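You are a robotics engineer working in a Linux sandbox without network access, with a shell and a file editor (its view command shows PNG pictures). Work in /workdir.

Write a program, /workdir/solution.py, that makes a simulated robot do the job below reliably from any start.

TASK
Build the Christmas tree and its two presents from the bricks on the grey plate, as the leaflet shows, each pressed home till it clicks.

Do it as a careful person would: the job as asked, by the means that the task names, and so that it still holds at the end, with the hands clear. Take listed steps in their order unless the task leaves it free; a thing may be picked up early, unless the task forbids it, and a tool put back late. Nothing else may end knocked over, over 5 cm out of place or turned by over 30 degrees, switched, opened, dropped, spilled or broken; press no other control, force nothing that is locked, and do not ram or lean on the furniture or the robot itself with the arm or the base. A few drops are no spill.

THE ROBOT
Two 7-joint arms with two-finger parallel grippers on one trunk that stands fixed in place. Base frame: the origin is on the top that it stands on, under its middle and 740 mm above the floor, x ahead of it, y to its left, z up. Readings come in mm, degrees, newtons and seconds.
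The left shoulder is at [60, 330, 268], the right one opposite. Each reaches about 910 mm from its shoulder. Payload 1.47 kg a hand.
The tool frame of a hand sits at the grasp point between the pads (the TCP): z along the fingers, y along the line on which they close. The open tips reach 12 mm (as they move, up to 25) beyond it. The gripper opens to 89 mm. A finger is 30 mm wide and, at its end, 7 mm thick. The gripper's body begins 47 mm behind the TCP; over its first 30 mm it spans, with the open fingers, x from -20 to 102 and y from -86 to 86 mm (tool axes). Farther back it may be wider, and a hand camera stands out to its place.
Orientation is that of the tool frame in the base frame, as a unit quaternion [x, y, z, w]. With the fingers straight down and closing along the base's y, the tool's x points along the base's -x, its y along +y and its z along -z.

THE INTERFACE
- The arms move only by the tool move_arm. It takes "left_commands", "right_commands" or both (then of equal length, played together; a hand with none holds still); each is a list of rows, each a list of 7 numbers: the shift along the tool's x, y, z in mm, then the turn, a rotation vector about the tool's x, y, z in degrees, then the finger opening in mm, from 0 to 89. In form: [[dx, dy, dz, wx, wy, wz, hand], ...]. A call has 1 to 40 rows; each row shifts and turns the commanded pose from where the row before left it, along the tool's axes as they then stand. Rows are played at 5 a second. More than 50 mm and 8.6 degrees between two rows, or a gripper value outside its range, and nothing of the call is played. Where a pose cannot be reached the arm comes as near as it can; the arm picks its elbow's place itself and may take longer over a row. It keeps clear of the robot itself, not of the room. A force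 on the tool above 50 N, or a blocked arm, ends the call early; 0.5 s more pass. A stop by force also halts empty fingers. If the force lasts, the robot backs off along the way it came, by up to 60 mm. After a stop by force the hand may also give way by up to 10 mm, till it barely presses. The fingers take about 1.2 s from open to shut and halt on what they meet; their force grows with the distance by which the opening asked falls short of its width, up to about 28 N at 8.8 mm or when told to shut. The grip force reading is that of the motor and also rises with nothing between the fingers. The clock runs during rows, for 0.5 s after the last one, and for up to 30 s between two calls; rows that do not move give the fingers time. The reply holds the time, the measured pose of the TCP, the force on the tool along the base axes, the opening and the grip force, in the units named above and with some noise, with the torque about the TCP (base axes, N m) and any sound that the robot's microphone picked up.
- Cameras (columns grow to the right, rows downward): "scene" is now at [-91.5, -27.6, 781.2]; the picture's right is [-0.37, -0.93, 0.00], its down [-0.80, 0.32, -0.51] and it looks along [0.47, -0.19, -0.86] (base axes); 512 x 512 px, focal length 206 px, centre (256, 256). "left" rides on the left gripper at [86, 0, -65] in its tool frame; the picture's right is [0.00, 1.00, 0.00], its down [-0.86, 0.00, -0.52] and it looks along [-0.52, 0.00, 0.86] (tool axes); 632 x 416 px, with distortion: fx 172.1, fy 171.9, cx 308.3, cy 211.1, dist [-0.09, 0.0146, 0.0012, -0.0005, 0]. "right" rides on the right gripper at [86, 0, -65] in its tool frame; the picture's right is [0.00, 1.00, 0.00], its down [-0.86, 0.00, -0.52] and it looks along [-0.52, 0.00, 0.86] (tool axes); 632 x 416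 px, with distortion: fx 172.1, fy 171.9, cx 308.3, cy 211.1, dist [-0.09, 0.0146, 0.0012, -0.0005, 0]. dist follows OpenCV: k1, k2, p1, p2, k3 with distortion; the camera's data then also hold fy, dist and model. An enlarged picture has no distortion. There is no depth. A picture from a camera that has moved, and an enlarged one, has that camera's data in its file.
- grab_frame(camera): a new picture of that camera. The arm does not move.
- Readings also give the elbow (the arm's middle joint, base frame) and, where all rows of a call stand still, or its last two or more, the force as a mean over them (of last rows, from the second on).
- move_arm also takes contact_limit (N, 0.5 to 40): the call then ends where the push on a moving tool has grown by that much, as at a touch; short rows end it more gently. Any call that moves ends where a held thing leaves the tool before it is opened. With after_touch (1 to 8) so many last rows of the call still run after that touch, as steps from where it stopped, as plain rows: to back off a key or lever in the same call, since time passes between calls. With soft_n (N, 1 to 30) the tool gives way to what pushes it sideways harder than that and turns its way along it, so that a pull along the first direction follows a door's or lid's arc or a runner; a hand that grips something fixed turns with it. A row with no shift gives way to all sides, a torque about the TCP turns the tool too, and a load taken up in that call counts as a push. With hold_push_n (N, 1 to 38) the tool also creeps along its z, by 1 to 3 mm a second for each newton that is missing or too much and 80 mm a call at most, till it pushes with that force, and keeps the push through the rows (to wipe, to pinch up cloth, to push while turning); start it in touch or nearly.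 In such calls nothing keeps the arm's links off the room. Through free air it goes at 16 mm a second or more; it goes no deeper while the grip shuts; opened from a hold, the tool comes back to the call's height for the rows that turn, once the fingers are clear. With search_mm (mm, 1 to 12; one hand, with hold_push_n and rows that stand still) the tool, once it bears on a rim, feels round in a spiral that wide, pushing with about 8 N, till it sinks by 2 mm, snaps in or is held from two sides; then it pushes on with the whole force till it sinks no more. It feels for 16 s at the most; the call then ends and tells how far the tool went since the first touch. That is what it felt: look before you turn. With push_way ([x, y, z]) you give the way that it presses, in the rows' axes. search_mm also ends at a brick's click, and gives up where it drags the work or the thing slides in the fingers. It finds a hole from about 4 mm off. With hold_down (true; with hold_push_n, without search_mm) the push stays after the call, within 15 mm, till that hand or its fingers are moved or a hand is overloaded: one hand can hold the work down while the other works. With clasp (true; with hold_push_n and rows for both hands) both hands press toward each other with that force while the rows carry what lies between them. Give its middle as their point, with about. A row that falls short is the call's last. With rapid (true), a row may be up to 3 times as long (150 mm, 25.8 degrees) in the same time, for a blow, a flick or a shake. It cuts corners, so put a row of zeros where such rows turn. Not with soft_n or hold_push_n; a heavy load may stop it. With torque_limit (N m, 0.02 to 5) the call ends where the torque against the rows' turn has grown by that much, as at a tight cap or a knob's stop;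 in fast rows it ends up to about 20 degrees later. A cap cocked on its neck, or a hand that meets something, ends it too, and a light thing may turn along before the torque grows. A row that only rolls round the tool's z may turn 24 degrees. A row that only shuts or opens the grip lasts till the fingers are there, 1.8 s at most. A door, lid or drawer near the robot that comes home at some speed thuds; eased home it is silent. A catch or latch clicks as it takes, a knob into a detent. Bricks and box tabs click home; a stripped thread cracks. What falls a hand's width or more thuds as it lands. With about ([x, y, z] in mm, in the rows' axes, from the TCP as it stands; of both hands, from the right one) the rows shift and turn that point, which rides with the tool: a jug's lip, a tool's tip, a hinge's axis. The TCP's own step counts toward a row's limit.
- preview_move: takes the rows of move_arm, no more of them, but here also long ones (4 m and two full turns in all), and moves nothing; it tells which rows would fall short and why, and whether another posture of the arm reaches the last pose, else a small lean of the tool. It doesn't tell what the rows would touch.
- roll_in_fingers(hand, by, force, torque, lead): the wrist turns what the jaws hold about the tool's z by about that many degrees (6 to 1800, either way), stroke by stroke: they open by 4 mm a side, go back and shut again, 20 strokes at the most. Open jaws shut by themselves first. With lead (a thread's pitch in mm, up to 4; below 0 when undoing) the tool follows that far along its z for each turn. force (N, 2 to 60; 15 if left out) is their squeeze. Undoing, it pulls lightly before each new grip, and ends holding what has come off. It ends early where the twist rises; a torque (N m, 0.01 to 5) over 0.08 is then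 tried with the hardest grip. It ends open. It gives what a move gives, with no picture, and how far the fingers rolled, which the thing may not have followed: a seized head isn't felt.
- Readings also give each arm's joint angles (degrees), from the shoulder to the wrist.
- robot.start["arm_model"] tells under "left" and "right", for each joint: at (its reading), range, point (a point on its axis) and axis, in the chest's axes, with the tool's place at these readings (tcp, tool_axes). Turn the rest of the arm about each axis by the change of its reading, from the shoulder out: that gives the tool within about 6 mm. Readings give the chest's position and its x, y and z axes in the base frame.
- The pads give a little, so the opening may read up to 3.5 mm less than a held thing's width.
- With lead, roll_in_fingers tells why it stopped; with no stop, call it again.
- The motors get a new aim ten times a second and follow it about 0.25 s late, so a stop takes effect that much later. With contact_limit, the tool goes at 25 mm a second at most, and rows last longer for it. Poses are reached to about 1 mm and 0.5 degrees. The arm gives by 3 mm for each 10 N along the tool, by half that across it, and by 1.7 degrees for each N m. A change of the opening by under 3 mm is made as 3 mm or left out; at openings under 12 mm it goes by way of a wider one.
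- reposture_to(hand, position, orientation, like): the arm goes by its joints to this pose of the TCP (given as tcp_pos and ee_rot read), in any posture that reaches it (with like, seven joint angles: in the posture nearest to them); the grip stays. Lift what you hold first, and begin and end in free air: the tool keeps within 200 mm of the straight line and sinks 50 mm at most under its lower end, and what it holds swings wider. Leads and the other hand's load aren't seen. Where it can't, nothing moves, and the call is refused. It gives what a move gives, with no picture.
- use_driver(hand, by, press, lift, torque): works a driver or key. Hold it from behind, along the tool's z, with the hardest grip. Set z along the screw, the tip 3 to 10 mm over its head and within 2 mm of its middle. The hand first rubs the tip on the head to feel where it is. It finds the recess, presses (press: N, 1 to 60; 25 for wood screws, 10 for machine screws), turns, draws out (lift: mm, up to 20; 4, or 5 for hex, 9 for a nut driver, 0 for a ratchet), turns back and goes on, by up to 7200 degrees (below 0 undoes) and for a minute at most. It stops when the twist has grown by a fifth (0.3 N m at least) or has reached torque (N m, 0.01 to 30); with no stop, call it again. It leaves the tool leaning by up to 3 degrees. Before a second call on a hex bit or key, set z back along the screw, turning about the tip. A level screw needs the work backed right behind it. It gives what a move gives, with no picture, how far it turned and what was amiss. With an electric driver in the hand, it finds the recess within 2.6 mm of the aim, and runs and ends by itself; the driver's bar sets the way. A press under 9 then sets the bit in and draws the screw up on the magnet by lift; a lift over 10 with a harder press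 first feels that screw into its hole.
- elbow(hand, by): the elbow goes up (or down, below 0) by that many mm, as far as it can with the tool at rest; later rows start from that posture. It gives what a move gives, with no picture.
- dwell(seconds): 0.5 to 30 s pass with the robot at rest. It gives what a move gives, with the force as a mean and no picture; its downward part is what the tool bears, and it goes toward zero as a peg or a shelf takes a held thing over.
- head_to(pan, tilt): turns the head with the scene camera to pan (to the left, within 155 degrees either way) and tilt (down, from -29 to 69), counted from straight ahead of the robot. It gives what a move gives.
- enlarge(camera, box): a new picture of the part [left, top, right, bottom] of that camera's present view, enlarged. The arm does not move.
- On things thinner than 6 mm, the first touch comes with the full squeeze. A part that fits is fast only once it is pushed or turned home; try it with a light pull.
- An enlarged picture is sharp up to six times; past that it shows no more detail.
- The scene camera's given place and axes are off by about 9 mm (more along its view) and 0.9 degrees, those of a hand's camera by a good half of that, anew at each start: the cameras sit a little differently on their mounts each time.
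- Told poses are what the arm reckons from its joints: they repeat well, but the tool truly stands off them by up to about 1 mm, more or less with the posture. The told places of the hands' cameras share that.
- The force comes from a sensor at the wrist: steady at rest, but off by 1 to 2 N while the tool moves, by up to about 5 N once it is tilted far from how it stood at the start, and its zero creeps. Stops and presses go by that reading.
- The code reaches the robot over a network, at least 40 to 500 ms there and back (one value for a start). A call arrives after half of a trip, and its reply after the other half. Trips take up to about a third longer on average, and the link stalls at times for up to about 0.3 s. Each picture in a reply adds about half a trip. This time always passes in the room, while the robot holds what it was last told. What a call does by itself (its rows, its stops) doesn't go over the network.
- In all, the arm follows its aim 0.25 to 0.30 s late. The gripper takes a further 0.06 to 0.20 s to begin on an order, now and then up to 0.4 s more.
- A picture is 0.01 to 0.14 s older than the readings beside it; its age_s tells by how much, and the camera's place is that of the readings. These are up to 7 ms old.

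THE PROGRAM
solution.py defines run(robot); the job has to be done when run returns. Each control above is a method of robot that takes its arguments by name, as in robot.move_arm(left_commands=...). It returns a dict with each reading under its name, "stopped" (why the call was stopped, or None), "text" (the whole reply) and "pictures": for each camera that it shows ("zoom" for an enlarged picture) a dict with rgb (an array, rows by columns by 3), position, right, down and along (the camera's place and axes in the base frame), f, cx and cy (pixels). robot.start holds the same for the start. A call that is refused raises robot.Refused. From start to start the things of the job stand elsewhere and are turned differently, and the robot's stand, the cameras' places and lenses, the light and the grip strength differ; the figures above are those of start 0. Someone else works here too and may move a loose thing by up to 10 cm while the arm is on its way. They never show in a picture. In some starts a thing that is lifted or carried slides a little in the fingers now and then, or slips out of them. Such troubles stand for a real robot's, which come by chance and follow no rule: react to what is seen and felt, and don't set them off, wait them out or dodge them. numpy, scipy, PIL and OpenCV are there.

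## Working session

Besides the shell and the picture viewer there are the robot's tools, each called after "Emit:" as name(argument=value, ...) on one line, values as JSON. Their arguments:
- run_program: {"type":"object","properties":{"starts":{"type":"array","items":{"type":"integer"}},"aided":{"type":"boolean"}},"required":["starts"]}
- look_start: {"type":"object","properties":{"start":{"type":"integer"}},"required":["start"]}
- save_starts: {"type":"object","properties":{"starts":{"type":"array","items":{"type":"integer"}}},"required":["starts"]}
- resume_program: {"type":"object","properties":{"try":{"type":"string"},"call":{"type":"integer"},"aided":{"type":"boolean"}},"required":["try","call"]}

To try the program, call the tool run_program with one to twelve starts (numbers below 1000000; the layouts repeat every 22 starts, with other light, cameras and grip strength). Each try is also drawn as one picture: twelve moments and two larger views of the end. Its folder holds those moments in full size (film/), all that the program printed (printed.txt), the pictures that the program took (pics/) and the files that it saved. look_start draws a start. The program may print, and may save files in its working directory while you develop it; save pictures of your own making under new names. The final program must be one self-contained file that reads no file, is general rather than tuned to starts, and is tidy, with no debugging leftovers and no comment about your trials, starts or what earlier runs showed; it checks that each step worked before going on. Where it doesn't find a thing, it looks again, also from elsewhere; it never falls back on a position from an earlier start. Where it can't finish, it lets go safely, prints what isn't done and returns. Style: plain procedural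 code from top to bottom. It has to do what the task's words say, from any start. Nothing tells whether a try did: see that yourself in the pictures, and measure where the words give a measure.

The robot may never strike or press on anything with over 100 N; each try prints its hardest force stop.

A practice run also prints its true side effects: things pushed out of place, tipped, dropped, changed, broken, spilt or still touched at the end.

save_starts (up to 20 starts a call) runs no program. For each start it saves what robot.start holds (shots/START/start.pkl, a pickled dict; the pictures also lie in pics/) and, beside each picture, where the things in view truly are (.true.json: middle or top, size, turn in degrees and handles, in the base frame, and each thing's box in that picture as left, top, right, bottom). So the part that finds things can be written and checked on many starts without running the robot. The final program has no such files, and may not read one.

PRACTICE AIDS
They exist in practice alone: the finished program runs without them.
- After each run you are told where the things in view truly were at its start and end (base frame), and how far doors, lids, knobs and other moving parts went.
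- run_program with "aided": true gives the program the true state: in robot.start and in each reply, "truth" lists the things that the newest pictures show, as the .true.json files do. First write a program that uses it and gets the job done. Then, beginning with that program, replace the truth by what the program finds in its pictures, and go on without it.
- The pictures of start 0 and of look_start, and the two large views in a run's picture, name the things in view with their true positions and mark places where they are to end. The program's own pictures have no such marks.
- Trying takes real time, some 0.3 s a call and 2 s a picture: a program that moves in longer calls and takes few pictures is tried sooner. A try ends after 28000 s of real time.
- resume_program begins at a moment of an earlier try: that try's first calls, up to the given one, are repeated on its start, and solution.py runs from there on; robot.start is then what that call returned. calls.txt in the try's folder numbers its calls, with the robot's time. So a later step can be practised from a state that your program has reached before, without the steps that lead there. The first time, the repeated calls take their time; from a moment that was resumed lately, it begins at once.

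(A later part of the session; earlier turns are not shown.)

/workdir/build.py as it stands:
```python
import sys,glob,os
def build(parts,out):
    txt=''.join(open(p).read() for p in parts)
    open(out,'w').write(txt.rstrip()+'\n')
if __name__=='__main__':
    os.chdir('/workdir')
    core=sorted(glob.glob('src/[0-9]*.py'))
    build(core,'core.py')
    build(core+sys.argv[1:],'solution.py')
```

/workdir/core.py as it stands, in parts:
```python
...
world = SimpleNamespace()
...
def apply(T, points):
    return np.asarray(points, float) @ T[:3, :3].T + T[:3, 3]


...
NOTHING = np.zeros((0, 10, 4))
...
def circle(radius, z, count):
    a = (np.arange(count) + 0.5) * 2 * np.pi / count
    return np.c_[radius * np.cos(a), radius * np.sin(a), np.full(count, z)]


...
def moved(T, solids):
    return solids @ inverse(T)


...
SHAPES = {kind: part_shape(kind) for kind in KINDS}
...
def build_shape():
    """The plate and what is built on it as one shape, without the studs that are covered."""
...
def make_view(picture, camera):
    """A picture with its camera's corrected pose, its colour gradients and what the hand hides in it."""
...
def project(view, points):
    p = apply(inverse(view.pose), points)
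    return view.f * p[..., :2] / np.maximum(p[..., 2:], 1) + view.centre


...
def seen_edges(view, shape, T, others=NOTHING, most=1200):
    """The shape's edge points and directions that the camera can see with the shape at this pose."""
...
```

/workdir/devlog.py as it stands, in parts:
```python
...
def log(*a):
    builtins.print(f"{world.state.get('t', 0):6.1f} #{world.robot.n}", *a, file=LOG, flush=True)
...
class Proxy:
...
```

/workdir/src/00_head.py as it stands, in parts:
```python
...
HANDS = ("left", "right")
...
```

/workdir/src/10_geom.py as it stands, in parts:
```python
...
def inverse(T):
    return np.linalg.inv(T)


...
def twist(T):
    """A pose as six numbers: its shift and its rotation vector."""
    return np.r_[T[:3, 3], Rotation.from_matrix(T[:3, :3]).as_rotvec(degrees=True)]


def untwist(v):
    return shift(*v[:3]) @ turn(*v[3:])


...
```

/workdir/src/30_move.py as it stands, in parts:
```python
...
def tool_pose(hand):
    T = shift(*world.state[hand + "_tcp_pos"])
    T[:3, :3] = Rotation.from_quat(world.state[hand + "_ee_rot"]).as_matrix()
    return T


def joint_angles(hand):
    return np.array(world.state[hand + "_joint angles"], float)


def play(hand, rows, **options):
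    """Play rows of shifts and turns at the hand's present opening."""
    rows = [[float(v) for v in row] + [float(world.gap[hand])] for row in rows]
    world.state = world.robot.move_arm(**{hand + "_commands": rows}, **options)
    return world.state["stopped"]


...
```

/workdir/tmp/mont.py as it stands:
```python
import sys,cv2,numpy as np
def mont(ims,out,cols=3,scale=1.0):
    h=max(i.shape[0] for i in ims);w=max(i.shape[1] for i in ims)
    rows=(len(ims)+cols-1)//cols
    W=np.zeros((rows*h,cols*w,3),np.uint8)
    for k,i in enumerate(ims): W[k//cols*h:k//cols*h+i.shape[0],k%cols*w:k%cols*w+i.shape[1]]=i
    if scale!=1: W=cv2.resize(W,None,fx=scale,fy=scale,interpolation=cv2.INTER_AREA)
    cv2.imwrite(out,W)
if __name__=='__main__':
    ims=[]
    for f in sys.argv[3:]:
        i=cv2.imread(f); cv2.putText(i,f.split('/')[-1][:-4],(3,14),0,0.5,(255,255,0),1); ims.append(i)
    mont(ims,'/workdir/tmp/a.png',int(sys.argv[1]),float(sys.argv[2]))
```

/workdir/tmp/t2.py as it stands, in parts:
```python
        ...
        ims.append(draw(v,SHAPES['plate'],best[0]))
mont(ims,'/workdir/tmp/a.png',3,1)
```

```bash
cd /workdir && cat runs/013_start7/log.txt | cut -c1-330; echo; grep -v identify runs/013_start6/log.txt | cut -c1-330
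```

```text
   3.4 #3 find_board_and_leaflet [ 505.1 -204.3    0.     0.4    0. ] [396.4 121.1   0.   -7.5   0. ] (2.9s)
  16.1 #7 find_again board [ 478.3 -209.8    0.     0.7    0. ] 0.88 (0.5s)
  16.1 #8 find_again leaflet [378.1 131.5   0.   -7.4   0. ] 0.85 (0.2s)
  16.1 #9 search_build [-11.9  -2.6  18.8 142.3   0.5] 0.15 (1.2s)
  16.1 #10 search_build [786.  178.9   7.2 152.7   0.4] 0.04 (0.3s)
  16.1 #11 search_build [ 480.  -211.6   25.9    0.2    0.2] 0.86 (1.3s)
  21.6 #13 search_build [ 481.4 -207.8   26.     0.2    0.3] 0.95 (0.3s)
  24.8 #15 search_build [ 484.  -204.7   10.2    0.2    0.1] 0.94 (0.3s)
  27.9 #17 search_build [ 481.1 -205.4    9.9    0.2    0.2] 0.97 (0.4s)
  32.0 #19 search_build [ 481.2 -205.2   10.     0.2    0.1] 0.94 (0.3s)
  32.0 #19 calibrate right [-0.32 -1.17 16.16  0.27 -0.16 -0.05] [ 481.1 -205.3   10.     0.2    0.1] (1.6s)
  34.3 #21 find_again board [ 479.8 -204.1    0.     0.6    0. ] 0.88 (0.4s)
  34.3 #22 find_again leaflet [377.  122.7   0.   -7.3   0. ] 0.99 (0.2s)
  34.3 #23 search_build None 0.00 (0.1s)
  34.3 #24 search_build [ 11.2 -14.2  14.6 140.1   2.9] 0.16 (1.2s)
  34.3 #25 search_build [ 481.2 -205.5   11.     0.2    0.2] 0.83 (1.2s)
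  34.3 #27 identify red [ 217. -334.   20.] 2676 None False -> 2x4 [ 216.9 -334.     8.2    2.3    0.4] 0.95 (1.1s)
  34.3 #28 identify red [ 308. -268.   20.] 1375 None False -> 2x2 [ 305.4 -268.     8.1   93.4    0.2] 0.85 (0.4s)
  34.3 #28 identify green [ 371. -226.   20.] 1195 None False -> slope [ 368.5 -223.6    9.6  152.7    0.4] 0.91 (1.2s)
  34.3 #29 identify orange [ 333. -137.   20.] 1280 None False -> 2x2 [ 331.8 -134.7    8.7   86.     0.8] 0.90 (0.1s)
  34.3 #29 identify green [ 268. -135.   20.] 1451 None False -> slope [ 262.  -133.7    7.7 -177.     0.5] 0.92 (1.1s)
  34.3 #30 identify yellow [ 132. -171.   20.] 1135 None False -> round [ 116.3 -162.5   -4.2   -1.     0.5] 0.81 (0.4s)
  34.3 #30 identify green [ 172. -210.   20.] 1641 None False -> 2x2 [ 168.4 -208.9    6.9   87.4    0.1] 0.88 (0.6s)
  34.3 #31 identify green [ 650. -268.   20.] 3633 None False -> 2x6 [ 650.1 -268.     9.5    1.3    0.5] 0.92 (1.1s)
  34.3 #32 identify green [ 612. -128.   20.] 1612 None False -> slope [ 612.  -127.8    8.3 -177.1    0.8] 0.94 (0.7s)
  34.3 #33 identify green [ 612. -195.   20.] 1330 None False -> slope [ 614.7 -195.9   10.6   -1.9    0.6] 0.91 (1.2s)
  34.3 #35 identify green [ 753. -342.   20.] 2714 None False -> 2x4 [ 752.4 -342.6    9.1  164.2    0.4] 0.93 (3.1s)
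  34.3 #35 identify blue [ 670. -337.   20.] 1388 None False -> 2x2 [ 671.3 -336.2    8.3   26.1    0.8] 0.89 (0.4s)
  34.3 #35 survey 12 missing {} (15.7s)
  34.3 #35 survey 12 missing {} (20.9s)
  34.3 #35 plan_pick left red 2x4 [ 216.9 -334.     8.2    2.3    0.4] grip [-0.    0.   32.63  0.   -0.   -0.  ] gap 48 cost 0.0 q [77. 52.  0. 61.  0. 68. 79.] (0.2s)
  59.8 #40 search_build [ 483.2 -209.1    5.6   -0.3    0.4] 0.92 (0.3s)
  63.5 #42 search_build [ 476.2 -207.     9.1   -0.3    0.4] 0.94 (0.3s)
  66.7 #44 search_build [ 481.5 -205.6    9.8   -0.4    0.2] 0.96 (0.3s)
  70.8 #46 search_build [ 481.3 -205.3    9.7   -0.5    0.1] 0.93 (0.3s)
  70.8 #46 calibrate left [-5.01 -0.69 -4.84 -0.49  0.22  0.17] [ 481.2 -205.4    9.9   -0.4    0.2] (1.7s)
  74.0 #49 identify red [ 214. -332.   20.] 2593 None False -> 2x4 [ 216.1 -331.3    9.3    1.6    0.7] 0.91 (1.1s)
  74.0 #49 plan_pick left red 2x4 [ 216.1 -331.3    9.3    1.6    0.7] grip [-0.    0.   32.63  0.   -0.    0.  ] gap 48 cost 0.0 q [77. 51.  0. 61.  0. 68. 78.] (0.2s)
  80.6 #54 look_at_held [ 1.96  0.86 32.64 -0.69  0.24 -0.03] 0.85 gap 31.5 (0.1s)
  84.7 #57 locate_build [ 481.4 -205.2    9.8   -0.4    0.2] 0.91 (0.1s)
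  84.7 #58 sight off [-1.79  0.69 21.   -0.13 -0.03  0.04] m [0.86, 0.89] grip [ 1.84  0.85 32.65 -0.52  0.22 -0.01] plate [ 481.4 -205.3    9.8   -0.4    0.2] (0.1s)
  87.1 #61 sight off [-1.65  1.66  7.32  0.07  0.37 -0.39] m [0.85, 0.9] grip [ 1.89  0.86 32.62 -0.55  0.27 -0.08] plate [ 481.4 -205.3    9.7   -0.4    0.2] (0.1s)
  88.2 #63 sight off [-1.03  1.25  7.44  0.3  -0.35  0.12] m [0.84, 0.91] grip [ 1.93  0.85 32.58 -0.55  0.3  -0.06] plate [ 481.3 -205.1    9.9   -0.4    0.2] (0.1s)
  89.2 #65 sight off [-1.59  1.56  7.08 -0.13  0.45 -0.02] m [0.87, 0.9] grip [ 1.98  0.84 32.58 -0.48  0.32 -0.02] plate [ 481.5 -205.3    9.8   -0.4    0.2] (0.1s)
  90.1 #67 sight off [-0.59  0.22  7.9  -0.44  0.02  0.04] m [0.84, 0.9] grip [ 1.94  0.86 32.6  -0.59  0.24 -0.06] plate [ 481.5 -205.1    9.9   -0.4    0.2] (0.1s)
  91.1 #69     move_arm {'hold_push_n': 28, 'search_mm': 3} stopped: None heard: None {'the left tool went since the first touch': [-0.4, -0.2, -2.5]} [[4.0, 0.2, 5.9]]
 108.5 #70 sight off [-0.6  -0.06  1.57 -0.33 -0.31  0.22] m [0.83, 0.91] grip [ 1.9   0.84 32.54 -0.52  0.17  0.06] plate [ 481.9 -204.4    9.9    1.3    0.2] (0.1s)
 109.4 #72     move_arm {'hold_push_n': 28, 'search_mm': 3} stopped: None heard: None {'the left tool went since the first touch': [-3.3, 0.6, -1.5]} [[-1.4, -2.7, 8.1]]
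 126.6 #73 sight TROUBLE the plate is not where it was
 126.6 #73 build_step TROUBLE the plate is not where it was
 126.6 #73 PRINT With the red 2x4 brick: the plate is not where it was.
 129.7 #76 look_at_held [ 1.96  0.93 32.56 -0.74  0.35 -0.07] 0.79 gap 31.5 (0.0s)
 129.7 #77     move_arm {'contact_limit': 8} stopped: stopped in row 2 (left hand): the force on the tool changed by as much as was asked; the commanded pose now lies on the row's line, as far along as the tool got heard: None {} [[0.0, 0.1, -0.5]]
 134.6 #79 put_down [ 370.8 -293.3   10.   -30.     0. ] (0.5s)
 134.6 #79 PRINT While looking around: there is no clear way for the arm.
 134.6 #79 PRINT While looking around: there is no clear way for the arm.
 134.6 #79 PRINT While looking around: there is no clear way for the arm.
 134.6 #79 PRINT While looking around: there is no clear way for the arm.
 134.6 #79 PRINT While looking around: there is no clear way for the arm.
 134.6 #79 PRINT While looking around: there is no clear way for the arm.
 134.6 #79 PRINT While looking around: there is no clear way for the arm.
 134.6 #79 survey TROUBLE the plate was not found
 134.6 #79 PRINT Stopping: the plate was not found.
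 134.6 #79 PRINT Not built in: the red 2x4 brick.
 134.6 #79 PRINT Not built in: the green 2x6 brick.
 134.6 #79 PRINT Not built in: the orange 2x2 brick.
 134.6 #79 PRINT Not built in: the green slope brick.
 134.6 #79 PRINT Not built in: the green slope brick.
 134.6 #79 PRINT Not built in: the green 2x4 brick.
 134.6 #79 PRINT Not built in: the green slope brick.
 134.6 #79 PRINT Not built in: the green slope brick.
 134.6 #79 PRINT Not built in: the green 2x2 brick.
 134.6 #79 PRINT Not built in: the yellow round brick.
 134.6 #79 PRINT Not built in: the red 2x2 brick.
 134.6 #79 PRINT Not built in: the blue 2x2 brick.

   3.8 #3 find_board_and_leaflet [533.8 203.1   0.  179.7   0. ] [ 630.5 -108.     0.  -179.8    0. ] (2.9s)
  16.7 #7 find_again board [517.8 198.5   0.  180.    0. ] 0.89 (0.5s)
  16.7 #8 find_again leaflet [ 631.  -108.2    0.  -179.5    0. ] 0.97 (0.2s)
  16.7 #9 search_build [ 260.1 -183.2   12.2  145.8    0.9] 0.08 (0.3s)
  16.7 #10 search_build [ 4.  -1.  19.6 33.2  1.2] 0.18 (1.2s)
  16.7 #11 search_build [515.7 200.    9.2 179.5   0.3] 0.85 (1.3s)
  22.1 #13 search_build [512.8 204.1   7.  179.5   0.4] 0.96 (0.3s)
  25.3 #15 search_build [518.3 210.6  10.3 179.6   0.4] 0.95 (0.3s)
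  28.4 #17 search_build [518.4 204.7   9.9 179.6   0.3] 0.97 (0.3s)
  32.5 #19 search_build [519.  204.4  10.1 179.7   0.2] 0.95 (0.3s)
  32.5 #19 calibrate left [ 5.88 -1.81 -3.51  0.15 -0.23 -0.21] [518.9 204.6  10.  179.7   0.2] (1.6s)
  34.8 #21 find_again board [ 521.5  203.2    0.  -180.     0. ] 0.89 (0.4s)
  34.8 #22 find_again leaflet [ 635.6 -103.4    0.  -179.6    0. ] 0.99 (0.2s)
  34.8 #23 search_build [-1.9 -7.1 13.2 37.3  1.9] 0.19 (1.2s)
  34.8 #24 search_build None 0.00 (0.1s)
  34.8 #25 search_build [519.9 204.6  10.7  -0.4   0.1] 0.85 (1.2s)
  34.8 #36 survey 12 missing {} (15.9s)
  34.8 #36 survey 12 missing {} (21.2s)
  34.8 #36 plan_pick left red 2x4 [906.  240.2  -1.9  14.7   0.2] grip [-19.31   0.    32.63  -0.   -45.     0.  ] gap 48 cost 14.5 q [ 12.  58.  -7.  70. -49.  16.  68.] (3.8s)
  59.5 #39 plan_pick left red 2x4 [902.3 241.    0.2  14.7   0.5] grip [-19.31  -0.    32.63  -0.   -45.     0.  ] gap 48 cost 14.5 q [ 12.  57.  -7.  70. -47.  16.  67.] (3.5s)
  69.4 #44 look_at_held [-21.11   0.67  32.45  -0.41 -44.79  -0.25] 0.78 gap 31.6 (0.0s)
  73.2 #47 look_at_held [-21.24   0.62  32.58  -0.41 -44.77  -0.24] 0.84 gap 31.6 (0.0s)
  75.4 #49     move_arm {'contact_limit': 3} stopped: stopped in row 8 (left hand): the force on the tool changed by as much as was asked; the commanded pose now lies on the row's line, as far along as the tool got heard: None {} [[-0.3, 0.6, 1.4]]
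  79.9 #51 put_down [653.5 291.2  10.    0.    0. ] (0.5s)
  79.9 #51 plan_pick left red 2x4 [653.5 291.2  10.    0.    0. ] grip [ 0.    0.   32.63  0.    0.    0.  ] gap 48 cost 0.0 q [ 4. 31.  0. 95.  0. 53.  4.] (0.2s)
  84.5 #55 plan_pick left red 2x4 [654.6 290.8  10.4   0.4   0.5] grip [ 0.    0.   32.63 -0.    0.   -0.  ] gap 48 cost 0.0 q [ 4. 32.  0. 94.  0. 54.  4.] (0.1s)
  90.8 #60 look_at_held [-1.91  0.44 32.84  0.11  0.17 -0.12] 0.83 gap 31.6 (0.1s)
  93.4 #63 locate_build [519.2 204.6   9.9 179.7   0.2] 0.91 (0.1s)
  93.4 #64 sight off [ 1.96  0.02 20.56 -0.15  0.15 -0.24] m [0.8, 0.92] grip [-2.11  0.45 32.92  0.04  0.25 -0.1 ] plate [519.3 204.6   9.9 179.7   0.2] (0.1s)
  95.6 #67 sight off [ 1.43  0.34  6.9  -0.12 -0.05  0.37] m [0.8, 0.92] grip [-2.    0.56 32.84 -0.13  0.07 -0.23] plate [519.2 204.9  10.  179.7   0.2] (0.1s)
  96.6 #69 sight off [ 2.33  0.57  6.97 -0.27  0.25 -0.14] m [0.8, 0.91] grip [-2.06  0.53 32.88 -0.08  0.2  -0.17] plate [519.2 204.9  10.1 179.7   0.2] (0.1s)
  97.6 #71 sight off [ 1.25  0.6   7.89  0.44  0.1  -0.18] m [0.81, 0.92] grip [-2.03  0.51 32.86 -0.03  0.05 -0.18] plate [519.  204.6   9.8 179.7   0.2] (0.1s)
  98.5 #73 sight off [ 1.42 -0.26  6.41  0.06 -0.29  0.29] m [0.79, 0.9] grip [-2.06  0.48 32.87  0.08  0.29 -0.12] plate [519.4 204.6   9.9 179.7   0.2] (0.1s)
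  99.5 #75     move_arm {'hold_push_n': 28, 'search_mm': 3} stopped: stopped in row 10 (left hand): it sank and bears again, or is held from two sides; the commanded pose is now the measured one heard: click {'the left tool went since the first touch': [-0.3, 0.9, -4.2]} [[-1.2, 0.5, 0.7]]
 112.2 #76 sight TROUBLE the plate is not where it was
 112.2 #76 build_step TROUBLE the plate is not where it was
 112.2 #76 PRINT With the red 2x4 brick: the plate is not where it was.
 116.0 #79 look_at_held [-2.1   0.5  32.8   0.03  0.24 -0.16] 0.78 gap 31.6 (0.0s)
 119.0 #81     move_arm {'contact_limit': 3} stopped: stopped in row 4 (left hand): the force on the tool changed by as much as was asked; the commanded pose now lies on the row's line, as far along as the tool got heard: None {} [[-0.4, 0.5, 0.1]]
 122.5 #83 put_down [653.5 291.2  10.    0.    0. ] (0.5s)
 126.7 #86 find_again board [ 521.7  203.     0.  -179.9    0. ] 0.83 (0.4s)
 126.7 #87 find_again leaflet [ 635.6 -103.7    0.  -179.4    0. ] 0.99 (0.1s)
 126.7 #88 search_build None 0.00 (0.1s)
 126.7 #89 search_build [16.   8.1 18.4 28.2  1.3] 0.18 (1.2s)
 126.7 #90 search_build [ 655.8  307.9   11.1 -180.     0.2] 0.71 (1.1s)
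 126.7 #102 survey 12 missing {} (14.7s)
 126.7 #102 plan_pick left red 2x4 [ 656.8  291.7   15.2 -179.9    0.3] grip [ -0.     0.    35.63   0.    -0.   180.  ] gap 48 cost 3.0 q [ 4. 31. -0. 94. -0. 54.  4.] (3.4s)
 150.4 #105 plan_pick left red 2x4 [ 656.8  291.7   15.2 -179.9    0.3] grip [ -0.     0.    35.63   0.    -0.   180.  ] gap 48 cost 3.0 q [ 4. 31. -0. 94. -0. 54.  4.] (3.5s)
 159.6 #110 look_at_held [ -3.89   0.5   35.84  -1.36   0.05 179.94] 0.78 gap 31.6 (0.2s)
 160.9 #112 search_build [ 651.4  322.8   12.3 -179.     3.4] 0.31 (0.4s)
 160.9 #112 locate_build TROUBLE the plate is not where it was
 160.9 #112 build_step TROUBLE the plate is not where it was
 160.9 #112 PRINT With the red 2x4 brick: the plate is not where it was.
 164.5 #115 look_at_held [ -3.91   0.45  35.9   -0.88  -0.09 179.98] 0.77 gap 31.6 (0.0s)
 166.7 #117     move_arm {'contact_limit': 3} stopped: stopped in row 5 (left hand): the force on the tool changed by as much as was asked; the commanded pose now lies on the row's line, as far along as the tool got heard: None {} [[-0.2, 0.3, 0.2]]
 170.3 #119 put_down [521.6 291.   10.  180.    0. ] (0.5s)
 174.3 #122 find_again board [ 521.7  203.3    0.  -179.9    0. ] 0.83 (0.4s)
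 174.3 #123 find_again leaflet [ 635.7 -103.6    0.  -179.4    0. ] 0.99 (0.1s)
 174.3 #124 search_build None 0.00 (0.1s)
 174.3 #125 search_build [15.6  8.1 18.2 28.4  1.4] 0.18 (1.1s)
 174.3 #126 search_build [524.7 306.6  10.5  -0.3   0.3] 0.70 (1.1s)
 174.3 #138 survey 12 missing {} (14.6s)
 174.3 #138 plan_pick left red 2x4 [524.3 290.4  16.5 179.6   1.1] grip [   0.     -0.     32.63   -0.      0.   -180.  ] gap 48 cost 0.0 q [  4.   9.   0. 127.   1.  45.   3.] (4.0s)
 198.3 #141 plan_pick left red 2x4 [524.  290.9  16.5  -0.3   0.5] grip [-0.    0.   32.63  0.   -0.   -0.  ] gap 48 cost 0.0 q [  5.   9.   0. 127.   0.  45.   4.] (3.9s)
 207.9 #146 look_at_held [-1.92  0.53 33.11 -0.16 -0.14 -0.08] 0.8 gap 31.6 (0.0s)
 208.9 #148 search_build [535.1 332.2   8.3  -0.3   1.2] 0.22 (0.4s)
 208.9 #148 locate_build TROUBLE the plate is not where it was
 208.9 #148 build_step TROUBLE the plate is not where it was
 208.9 #148 PRINT With the red 2x4 brick: the plate is not where it was.
 212.2 #151 look_at_held [-2.03  0.5  33.26 -0.04  0.08 -0.12] 0.79 gap 31.6 (0.0s)
 214.4 #153     move_arm {'contact_limit': 3} stopped: stopped in row 4 (left hand): the force on the tool changed by as much as was asked; the commanded pose now lies on the row's line, as far along as the tool got heard: None {} [[-0.2, 0.6, 0.7]]
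 217.8 #155 put_down [521.7 181.3  10.  -30.    0. ] (0.4s)
 222.3 #158 find_again board [ 521.4  203.     0.  -179.9    0. ] 0.88 (0.4s)
 222.3 #159 find_again leaflet [ 635.4 -103.5    0.  -179.5    0. ] 0.99 (0.1s)
 222.3 #160 search_build [15.4  8.1 18.  28.5  1.2] 0.18 (1.1s)
 222.3 #161 search_build None 0.00 (0.1s)
 222.3 #162 search_build [532.8 194.9  11.7 149.5   0.3] 0.74 (1.1s)
 222.3 #174 survey 12 missing {} (15.0s)
 222.3 #174 plan_pick left red 2x4 [524.6 180.2  16.1 149.5   0.4] grip [   0.     -0.     32.63   -0.      0.   -180.  ] gap 48 cost 0.0 q [ 18.  13.   0. 122.   0.  45. -13.] (4.9s)
 248.1 #177 plan_pick left red 2x4 [524.6 180.2  16.1 149.5   0.4] grip [   0.     -0.     32.63   -0.      0.   -180.  ] gap 48 cost 0.0 q [ 18.  13.   0. 122.   0.  45. -13.] (4.7s)
 258.1 #182 look_at_held [ -2.93   0.47  32.9    0.03  -0.28 179.76] 0.82 gap 31.6 (0.1s)
 259.1 #184 search_build [536.7 210.9  11.7 149.9   1.4] 0.33 (0.4s)
 259.1 #184 locate_build TROUBLE the plate is not where it was
 259.1 #184 build_step TROUBLE the plate is not where it was
 259.1 #184 PRINT With the red 2x4 brick: the plate is not where it was.
 262.6 #187 look_at_held [ -2.89   0.47  32.86  -0.    -0.21 179.84] 0.8 gap 31.6 (0.0s)
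 264.8 #189     move_arm {'contact_limit': 3} stopped: stopped in row 4 (left hand): the force on the tool changed by as much as was asked; the commanded pose now lies on the row's line, as far along as the tool got heard: None {} [[-0.1, 0.3, 0.8]]
 268.4 #191 put_down [609.3 291.1  10.  180.    0. ] (0.5s)
 272.6 #194 find_again board [ 521.2  203.     0.  -179.9    0. ] 0.83 (0.4s)
 272.6 #195 find_again leaflet [ 635.3 -103.6    0.  -179.4    0. ] 0.99 (0.2s)
 272.6 #196 search_build None 0.00 (0.1s)
 272.6 #197 search_build [14.4  7.5 17.6 28.3  1.1] 0.18 (1.2s)
 272.6 #198 search_build [ 611.2  306.7   11.3 -180.     0.4] 0.71 (1.2s)
 272.6 #210 survey 12 missing {} (16.0s)
 292.6 #211 PRINT Not built in: the red 2x4 brick.
 292.6 #211 PRINT Not built in: the green 2x6 brick.
 292.6 #211 PRINT Not built in: the orange 2x2 brick.
 292.6 #211 PRINT Not built in: the green slope brick.
 292.6 #211 PRINT Not built in: the green slope brick.
 292.6 #211 PRINT Not built in: the green 2x4 brick.
 292.6 #211 PRINT Not built in: the green slope brick.
 292.6 #211 PRINT Not built in: the green slope brick.
 292.6 #211 PRINT Not built in: the green 2x2 brick.
 292.6 #211 PRINT Not built in: the yellow round brick.
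 292.6 #211 PRINT Not built in: the red 2x2 brick.
 292.6 #211 PRINT Not built in: the blue 2x2 brick.
```

View /workdir/runs/013_start7/film.png

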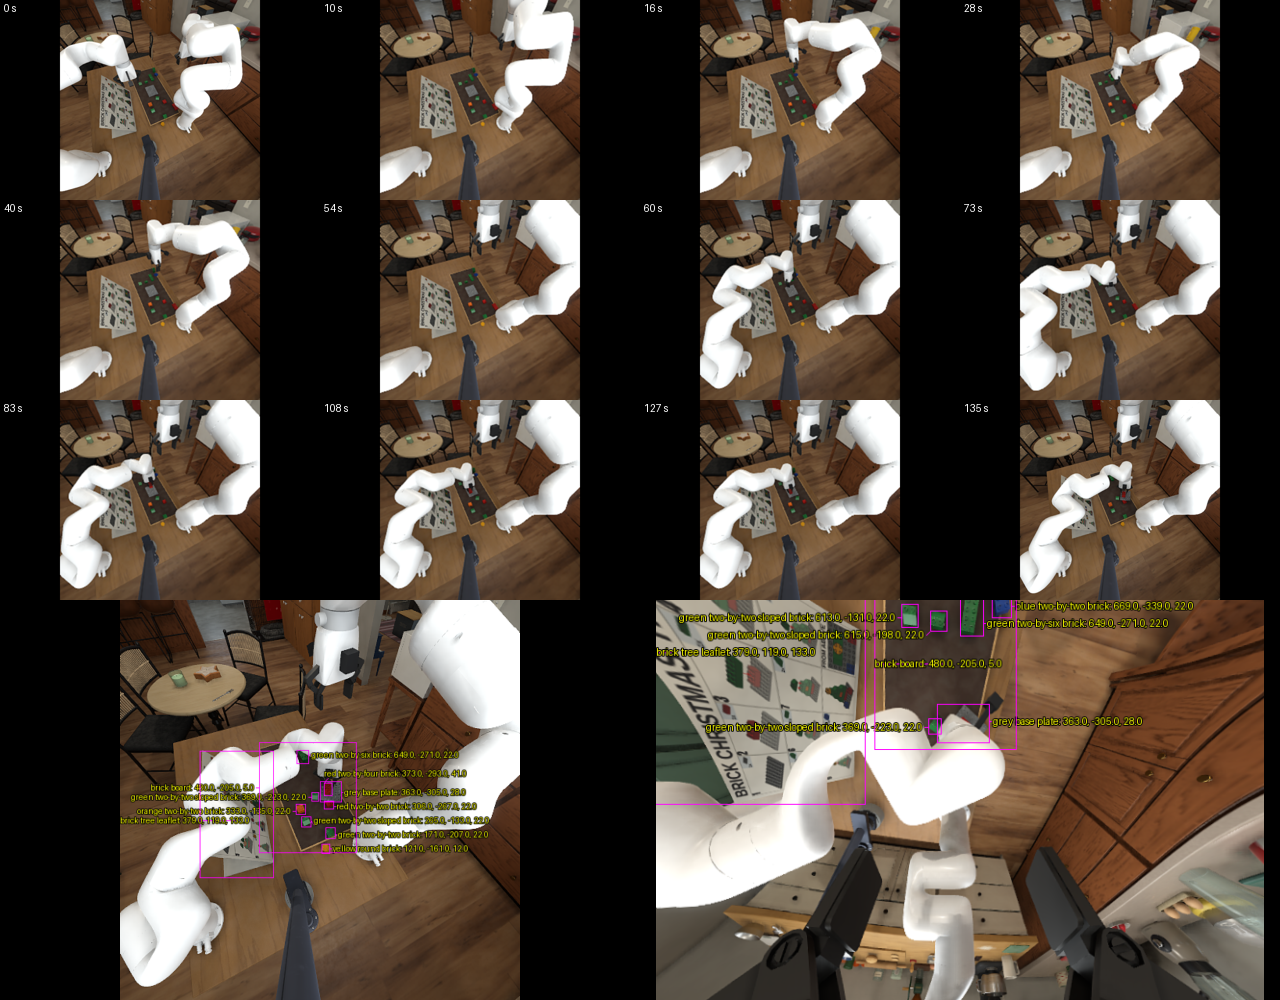

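```bash
cd /workdir && cat tmp/dl.py; cat > tmp/vv.py <<'EOF'
import sys, pickle, numpy as np, cv2
sys.path.insert(0,'/workdir')
import core
from core import *
def load(run, n):
    d = pickle.load(open(f'/workdir/runs/{run}/v{int(n):04d}.pkl','rb'))
    for k,v in d['world'].items(): setattr(world,k,v)
    return d, make_view(d['pic'], d['hand'])
def draw(img, view, shape, T, col, others=NOTHING, s=1):
    p,_ = seen_edges(view, shape, T, others, most=3000)
    for x,y in (project(view, apply(T,p))+0.5)*s-0.5: cv2.circle(img,(int(round(x)),int(round(y))),0,col,-1)
def mont(ims, cols, name='/workdir/tmp/a.png'):
    h=max(i.shape[0] for i in ims); w=max(i.shape[1] for i in ims)
    rows=(len(ims)+cols-1)//cols
    M=np.zeros((h*rows,w*cols,3),np.uint8)
    for k,i in enumerate(ims): M[k//cols*h:k//cols*h+i.shape[0],k%cols*w:k%cols*w+i.shape[1]]=i
    cv2.imwrite(name,M)
if __name__=='__main__':
    ims=[]; over = '-o' in sys.argv
    args=[a for a in sys.argv[1:] if a!='-o']
    run=None
    for a in args:
        if '_' in a: run=a; continue
        d,view=load(run,a)
        img=d['pic']['rgb'][...,::-1].copy()
        if over:
            h=world.held.get(d['hand'])
            o=NOTHING
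            if h:
                draw(img,view,SHAPES[h.kind],view.tool@h.grip,(255,255,0)); o=moved(view.tool@h.grip,SHAPES[h.kind].solids)
            draw(img,view,build_shape(),world.plate,(255,0,255),o)
            for b in world.loose: draw(img,view,SHAPES[b.kind],b.pose,(255,255,255),o)
        cv2.putText(img,f'{run} {a}',(5,15),0,0.5,(0,255,255),1)
        ims.append(img)
    mont(ims, 2 if len(ims)<=6 else 3)
EOF
python3 tmp/vv.py 013_start6 74 76 013_start7 67 70 73 76 2>&1 | tail -3; ls runs/013_start6 | head -80 | tr '\n' ' '
```

```text
import sys,pickle,cv2,numpy as np
sys.path.insert(0,'/workdir'); sys.path.insert(0,'/workdir/tmp')
from mont import mont
def D(s): return pickle.load(open(f'/workdir/data/{s}.pkl','rb'))
def bgr(p): return np.ascontiguousarray(p['rgb'][:,:,::-1])
def tag(d,t): return [e for e in d['log'] if e['tag']==t]
from core import *
np.set_printoptions(precision=2, suppress=True, linewidth=170)
NAMES={'two-by-four':'2x4','two-by-six':'2x6','sloped':'slope','round':'round','two-by-two':'2x2'}
def kind_of(name): return next(v for k,v in NAMES.items() if k in name)
def truth_of(things):
    w=SimpleNamespace(loose=[])
    for t in things:
        T=shift(t['centre'][0],t['centre'][1],t['foot_top_z'][0])@turn(z=t['yaw'])
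        if 'leaflet' in t['name']: w.leaflet=T
        elif 'board' in t['name']: w.board=T
        elif 'plate' in t['name']: w.plate=T
        else: w.loose.append(SimpleNamespace(colour=t['name'].split()[0],kind=kind_of(t['name']),pose=shift(*t['centre'])@turn(z=t['yaw'])@shift(z=-11.7),tilt=t['tilt'],centre=np.array(t['centre']),yaw=t['yaw']))
    if (inverse(w.leaflet)@w.board)[1,3]>0: w.leaflet=w.leaflet@turn(z=180)
    return w
def told(P):
    T=np.eye(4); T[:3,:3]=np.c_[P['right'],P['down'],P['along']]; T[:3,3]=P['position']; return T
def pix(P,X):
    c=apply(inverse(told(P)),X).reshape(-1,3)
    uv,_=cv2.projectPoints(c,np.zeros(3),np.zeros(3),np.array([[P['f'],0,P['cx']],[0,P.get('fy',P['f']),P['cy']],[0,0,1]]),P.get('dist',np.zeros(5)))
    return uv.reshape(-1,2)
world.correction={c:np.eye(4) for c in ('left','right','scene')}
def V(e):
    world.state=e['state']; return make_view(e['pic'],e['hand'] or 'scene')
def draw(view,shape,T,img=None,col=(0,255,255),others=None,k=1):
    if img is None: img=cv2.resize(np.ascontiguousarray(view.smooth[:,:,::-1]).astype(np.uint8),None,fx=k,fy=k,interpolation=cv2.INTER_CUBIC)
    p,w=seen_edges(view,shape,T,others,most=5000)
    for u in (project(view,apply(T,p))+0.5)*k-0.5: cv2.circle(img,(int(u[0]*16),int(u[1]*16)),14,col,-1,cv2.LINE_AA,4)
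    return img
    d = pickle.load(open(f'/workdir/runs/{run}/v{int(n):04d}.pkl','rb'))
                    ~~~~^^^^^^^^^^^^^^^^^^^^^^^^^^^^^^^^^^^^^^^^^^^^^^^
FileNotFoundError: [Errno 2] No such file or directory: '/workdir/runs/013_start6/v0074.pkl'
calls.txt film film.png log.txt pics printed.txt solution.py v0007.pkl v0008.pkl v0009.pkl v0010.pkl v0011.pkl v0013.pkl v0015.pkl v0017.pkl v0019.pkl v0021.pkl v0022.pkl v0023.pkl v0024.pkl v0025.pkl v0026.pkl v0027.pkl v0028.pkl v0029.pkl v0030.pkl v0031.pkl v0032.pkl v0033.pkl v0034.pkl v0035.pkl v0036.pkl v0039.pkl v0044.pkl v0047.pkl v0055.pkl v0060.pkl v0063.pkl v0064.pkl v0067.pkl v0069.pkl v0071.pkl v0073.pkl v0076.pkl v0079.pkl v0086.pkl v0087.pkl v0088.pkl v0089.pkl v0090.pkl v0091.pkl v0092.pkl v0093.pkl v0094.pkl v0095.pkl v0096.pkl v0097.pkl v0098.pkl v0099.pkl v0100.pkl v0101.pkl v0102.pkl v0105.pkl v0110.pkl v0112.pkl v0115.pkl v0122.pkl v0123.pkl v0124.pkl v0125.pkl v0126.pkl v0127.pkl v0128.pkl v0129.pkl v0130.pkl v0131.pkl v0132.pkl v0133.pkl v0134.pkl v0135.pkl 
```

```bash
cd /workdir && python3 tmp/vv.py -o 013_start6 73 76 013_start7 67 70 73 76 2>&1 | tail -3; sed -n 66,80p runs/013_start7/calls.txt | cut -c1-250; sed -n 72,78p runs/013_start6/calls.txt | cut -c1-250
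```

```text
66 90.1 s move_arm
67 90.2 s enlarge
68 91.1 s move_arm
69 108.5 s move_arm
70 108.5 s enlarge
71 109.4 s move_arm
72 126.6 s move_arm
73 126.7 s enlarge
74 128.0 s move_arm
75 129.7 s reposture_to
76 129.7 s enlarge
77 131.6 s move_arm
78 132.8 s move_arm
79 134.6 s move_arm
72 98.5 s move_arm
73 98.6 s enlarge
74 99.5 s move_arm
75 112.2 s move_arm
76 112.2 s enlarge
77 113.5 s move_arm
78 116.0 s reposture_to
```

View /workdir/tmp/a.png

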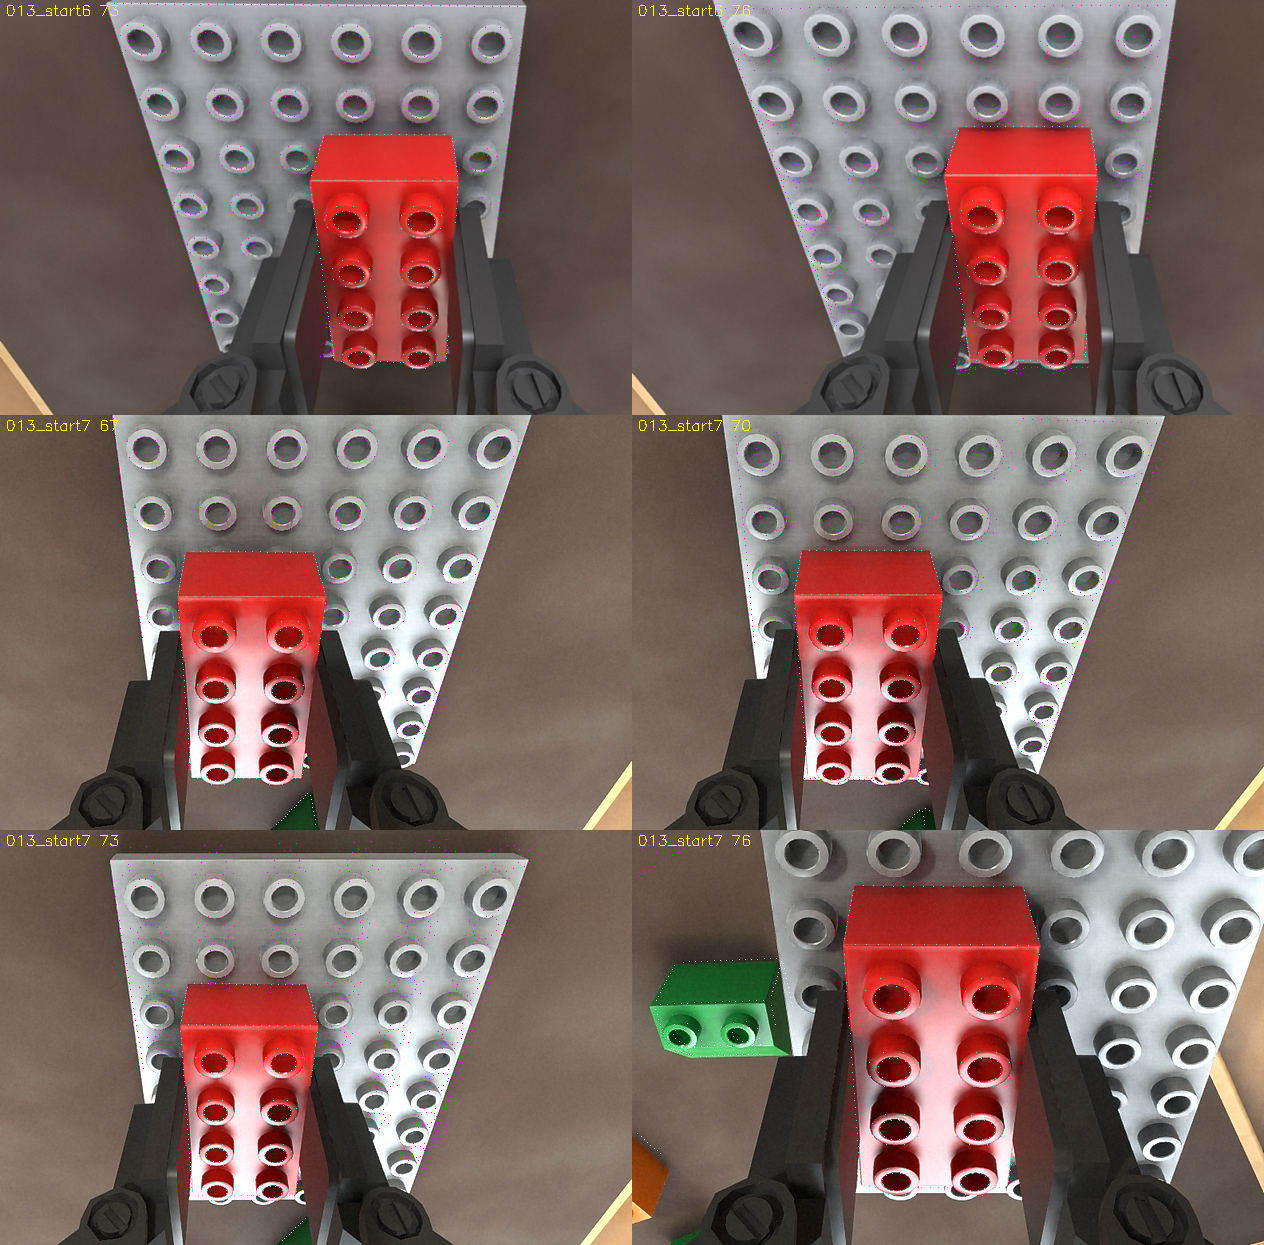

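```bash
cd /workdir && cat > exphead.py <<'EOF'


def restore(robot, run, n):
    d = pickle.load(open(f'/workdir/runs/{run}/v{int(n):04d}.pkl', 'rb'))
    for k, v in d['world'].items(): setattr(world, k, v)
    world.robot = Proxy(robot); world.robot.n = n
    world.lenses = {h: robot.grab_frame(camera=h)['pictures'][h] for h in HANDS}
    world.robot.n += 2
EOF
cat > exp.py <<'EOF'
def run(robot):
    restore(robot, '013_start7', 58)
    hand = 'left'
    rng = np.random.default_rng(0)
    T0 = tool_pose(hand); C = np.eye(4)
    def go(rows, tag=''):
        nonlocal C
        for r in rows: C = C @ untwist(np.array(r, float))
        play(hand, rows)
        m = twist(inverse(T0) @ tool_pose(hand))
        log(tag, 'cmd', twist(C), 'meas', m, 'err', m - twist(C), joint_angles(hand))
    for i in range(3): go([[0]*6], 'zero')
    for i in range(8): go([[0.5,0,0,0,0,0]], 'x.5')
    for i in range(4): go([[-1,0,0,0,0,0]], 'x-1')
    for i in range(4): go([[0,1,0,0,0,0]], 'y1')
    for i in range(2): go([[0,-2,0,0,0,0]], 'y-2')
    for i in range(3): go([[0]*6]*5, 'zero5')
    for i in range(5): go([[0,0,-10,0,0,0],[0,0,10,0,0,0]], 'updown')
    for i in range(5): go([[0.5,0,-10,0,0,0],[0,0,10,0,0,0]], 'updown.5')
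    for i in range(5): go([[0,0.5,-10,0,0,0]]+[[0,0,2,0,0,0]]*5, 'updownslow.5')
    for i in range(5): go([[0,0,0,0,0,0.4]], 'rz')
EOF
python3 build.py devlog.py exphead.py exp.py
```

```text
(no output)
```

Emit:
resume_program(try="013_start7", call=58)

```text
start 7: the program ran to its end; ended at 131 s after 46 calls; force stops 0; side effects: brick tree is still touched; picture: runs/014_start7/film.png
truly, at the start (base frame, mm): grey base plate middle [482.0, -206.0, 15.0], turned 0.0 degrees; red two-by-four brick middle [217.0, -332.0, 22.0], turned -178.0 degrees; green two-by-six brick middle [649.0, -271.0, 22.0], turned 1.0 degrees; orange two-by-two brick middle [333.0, -134.0, 22.0], turned 176.0 degrees; green two-by-two sloped brick middle [369.0, -223.0, 22.0], turned 152.0 degrees; green two-by-two sloped brick middle [265.0, -133.0, 22.0], turned -178.0 degrees; green two-by-four brick middle [750.0, -346.0, 22.0], turned 164.0 degrees; green two-by-two sloped brick middle [615.0, -198.0, 22.0], turned -3.0 degrees; green two-by-two sloped brick middle [613.0, -131.0, 22.0], turned -178.0 degrees; green two-by-two brick middle [171.0, -207.0, 22.0], turned 87.0 degrees; yellow round brick middle [121.0, -161.0, 12.0], turned 178.0 degrees; blue two-by-two brick middle [669.0, -339.0, 22.0], turned -64.0 degrees; red two-by-two brick middle [306.0, -267.0, 22.0], turned 93.0 degrees; brick tree leaflet middle [379.0, 119.0, 133.0], turned -8.0 degrees; brick board middle [480.0, -205.0, 5.0], turned 0.0 degrees
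truly, at the end (base frame, mm): grey base plate middle [482.0, -206.0, 15.0], turned 0.0 degrees; red two-by-four brick middle [483.0, -191.0, 49.0], turned 178.0 degrees; green two-by-six brick middle [649.0, -271.0, 22.0], turned 1.0 degrees; orange two-by-two brick middle [333.0, -134.0, 22.0], turned 176.0 degrees; green two-by-two sloped brick middle [369.0, -223.0, 22.0], turned 152.0 degrees; green two-by-two sloped brick middle [265.0, -133.0, 22.0], turned -178.0 degrees; green two-by-four brick middle [750.0, -346.0, 22.0], turned 164.0 degrees; green two-by-two sloped brick middle [615.0, -198.0, 22.0], turned -3.0 degrees; green two-by-two sloped brick middle [613.0, -131.0, 22.0], turned -178.0 degrees; green two-by-two brick middle [171.0, -207.0, 22.0], turned 87.0 degrees; yellow round brick middle [121.0, -161.0, 12.0], turned 178.0 degrees; blue two-by-two brick middle [669.0, -339.0, 22.0], turned -64.0 degrees; red two-by-two brick middle [306.0, -267.0, 22.0], turned 93.0 degrees; brick board middle [480.0, -205.0, 5.0], turned 0.0 degrees; brick tree leaflet middle [379.0, 119.0, 133.0], turned -8.0 degrees
```

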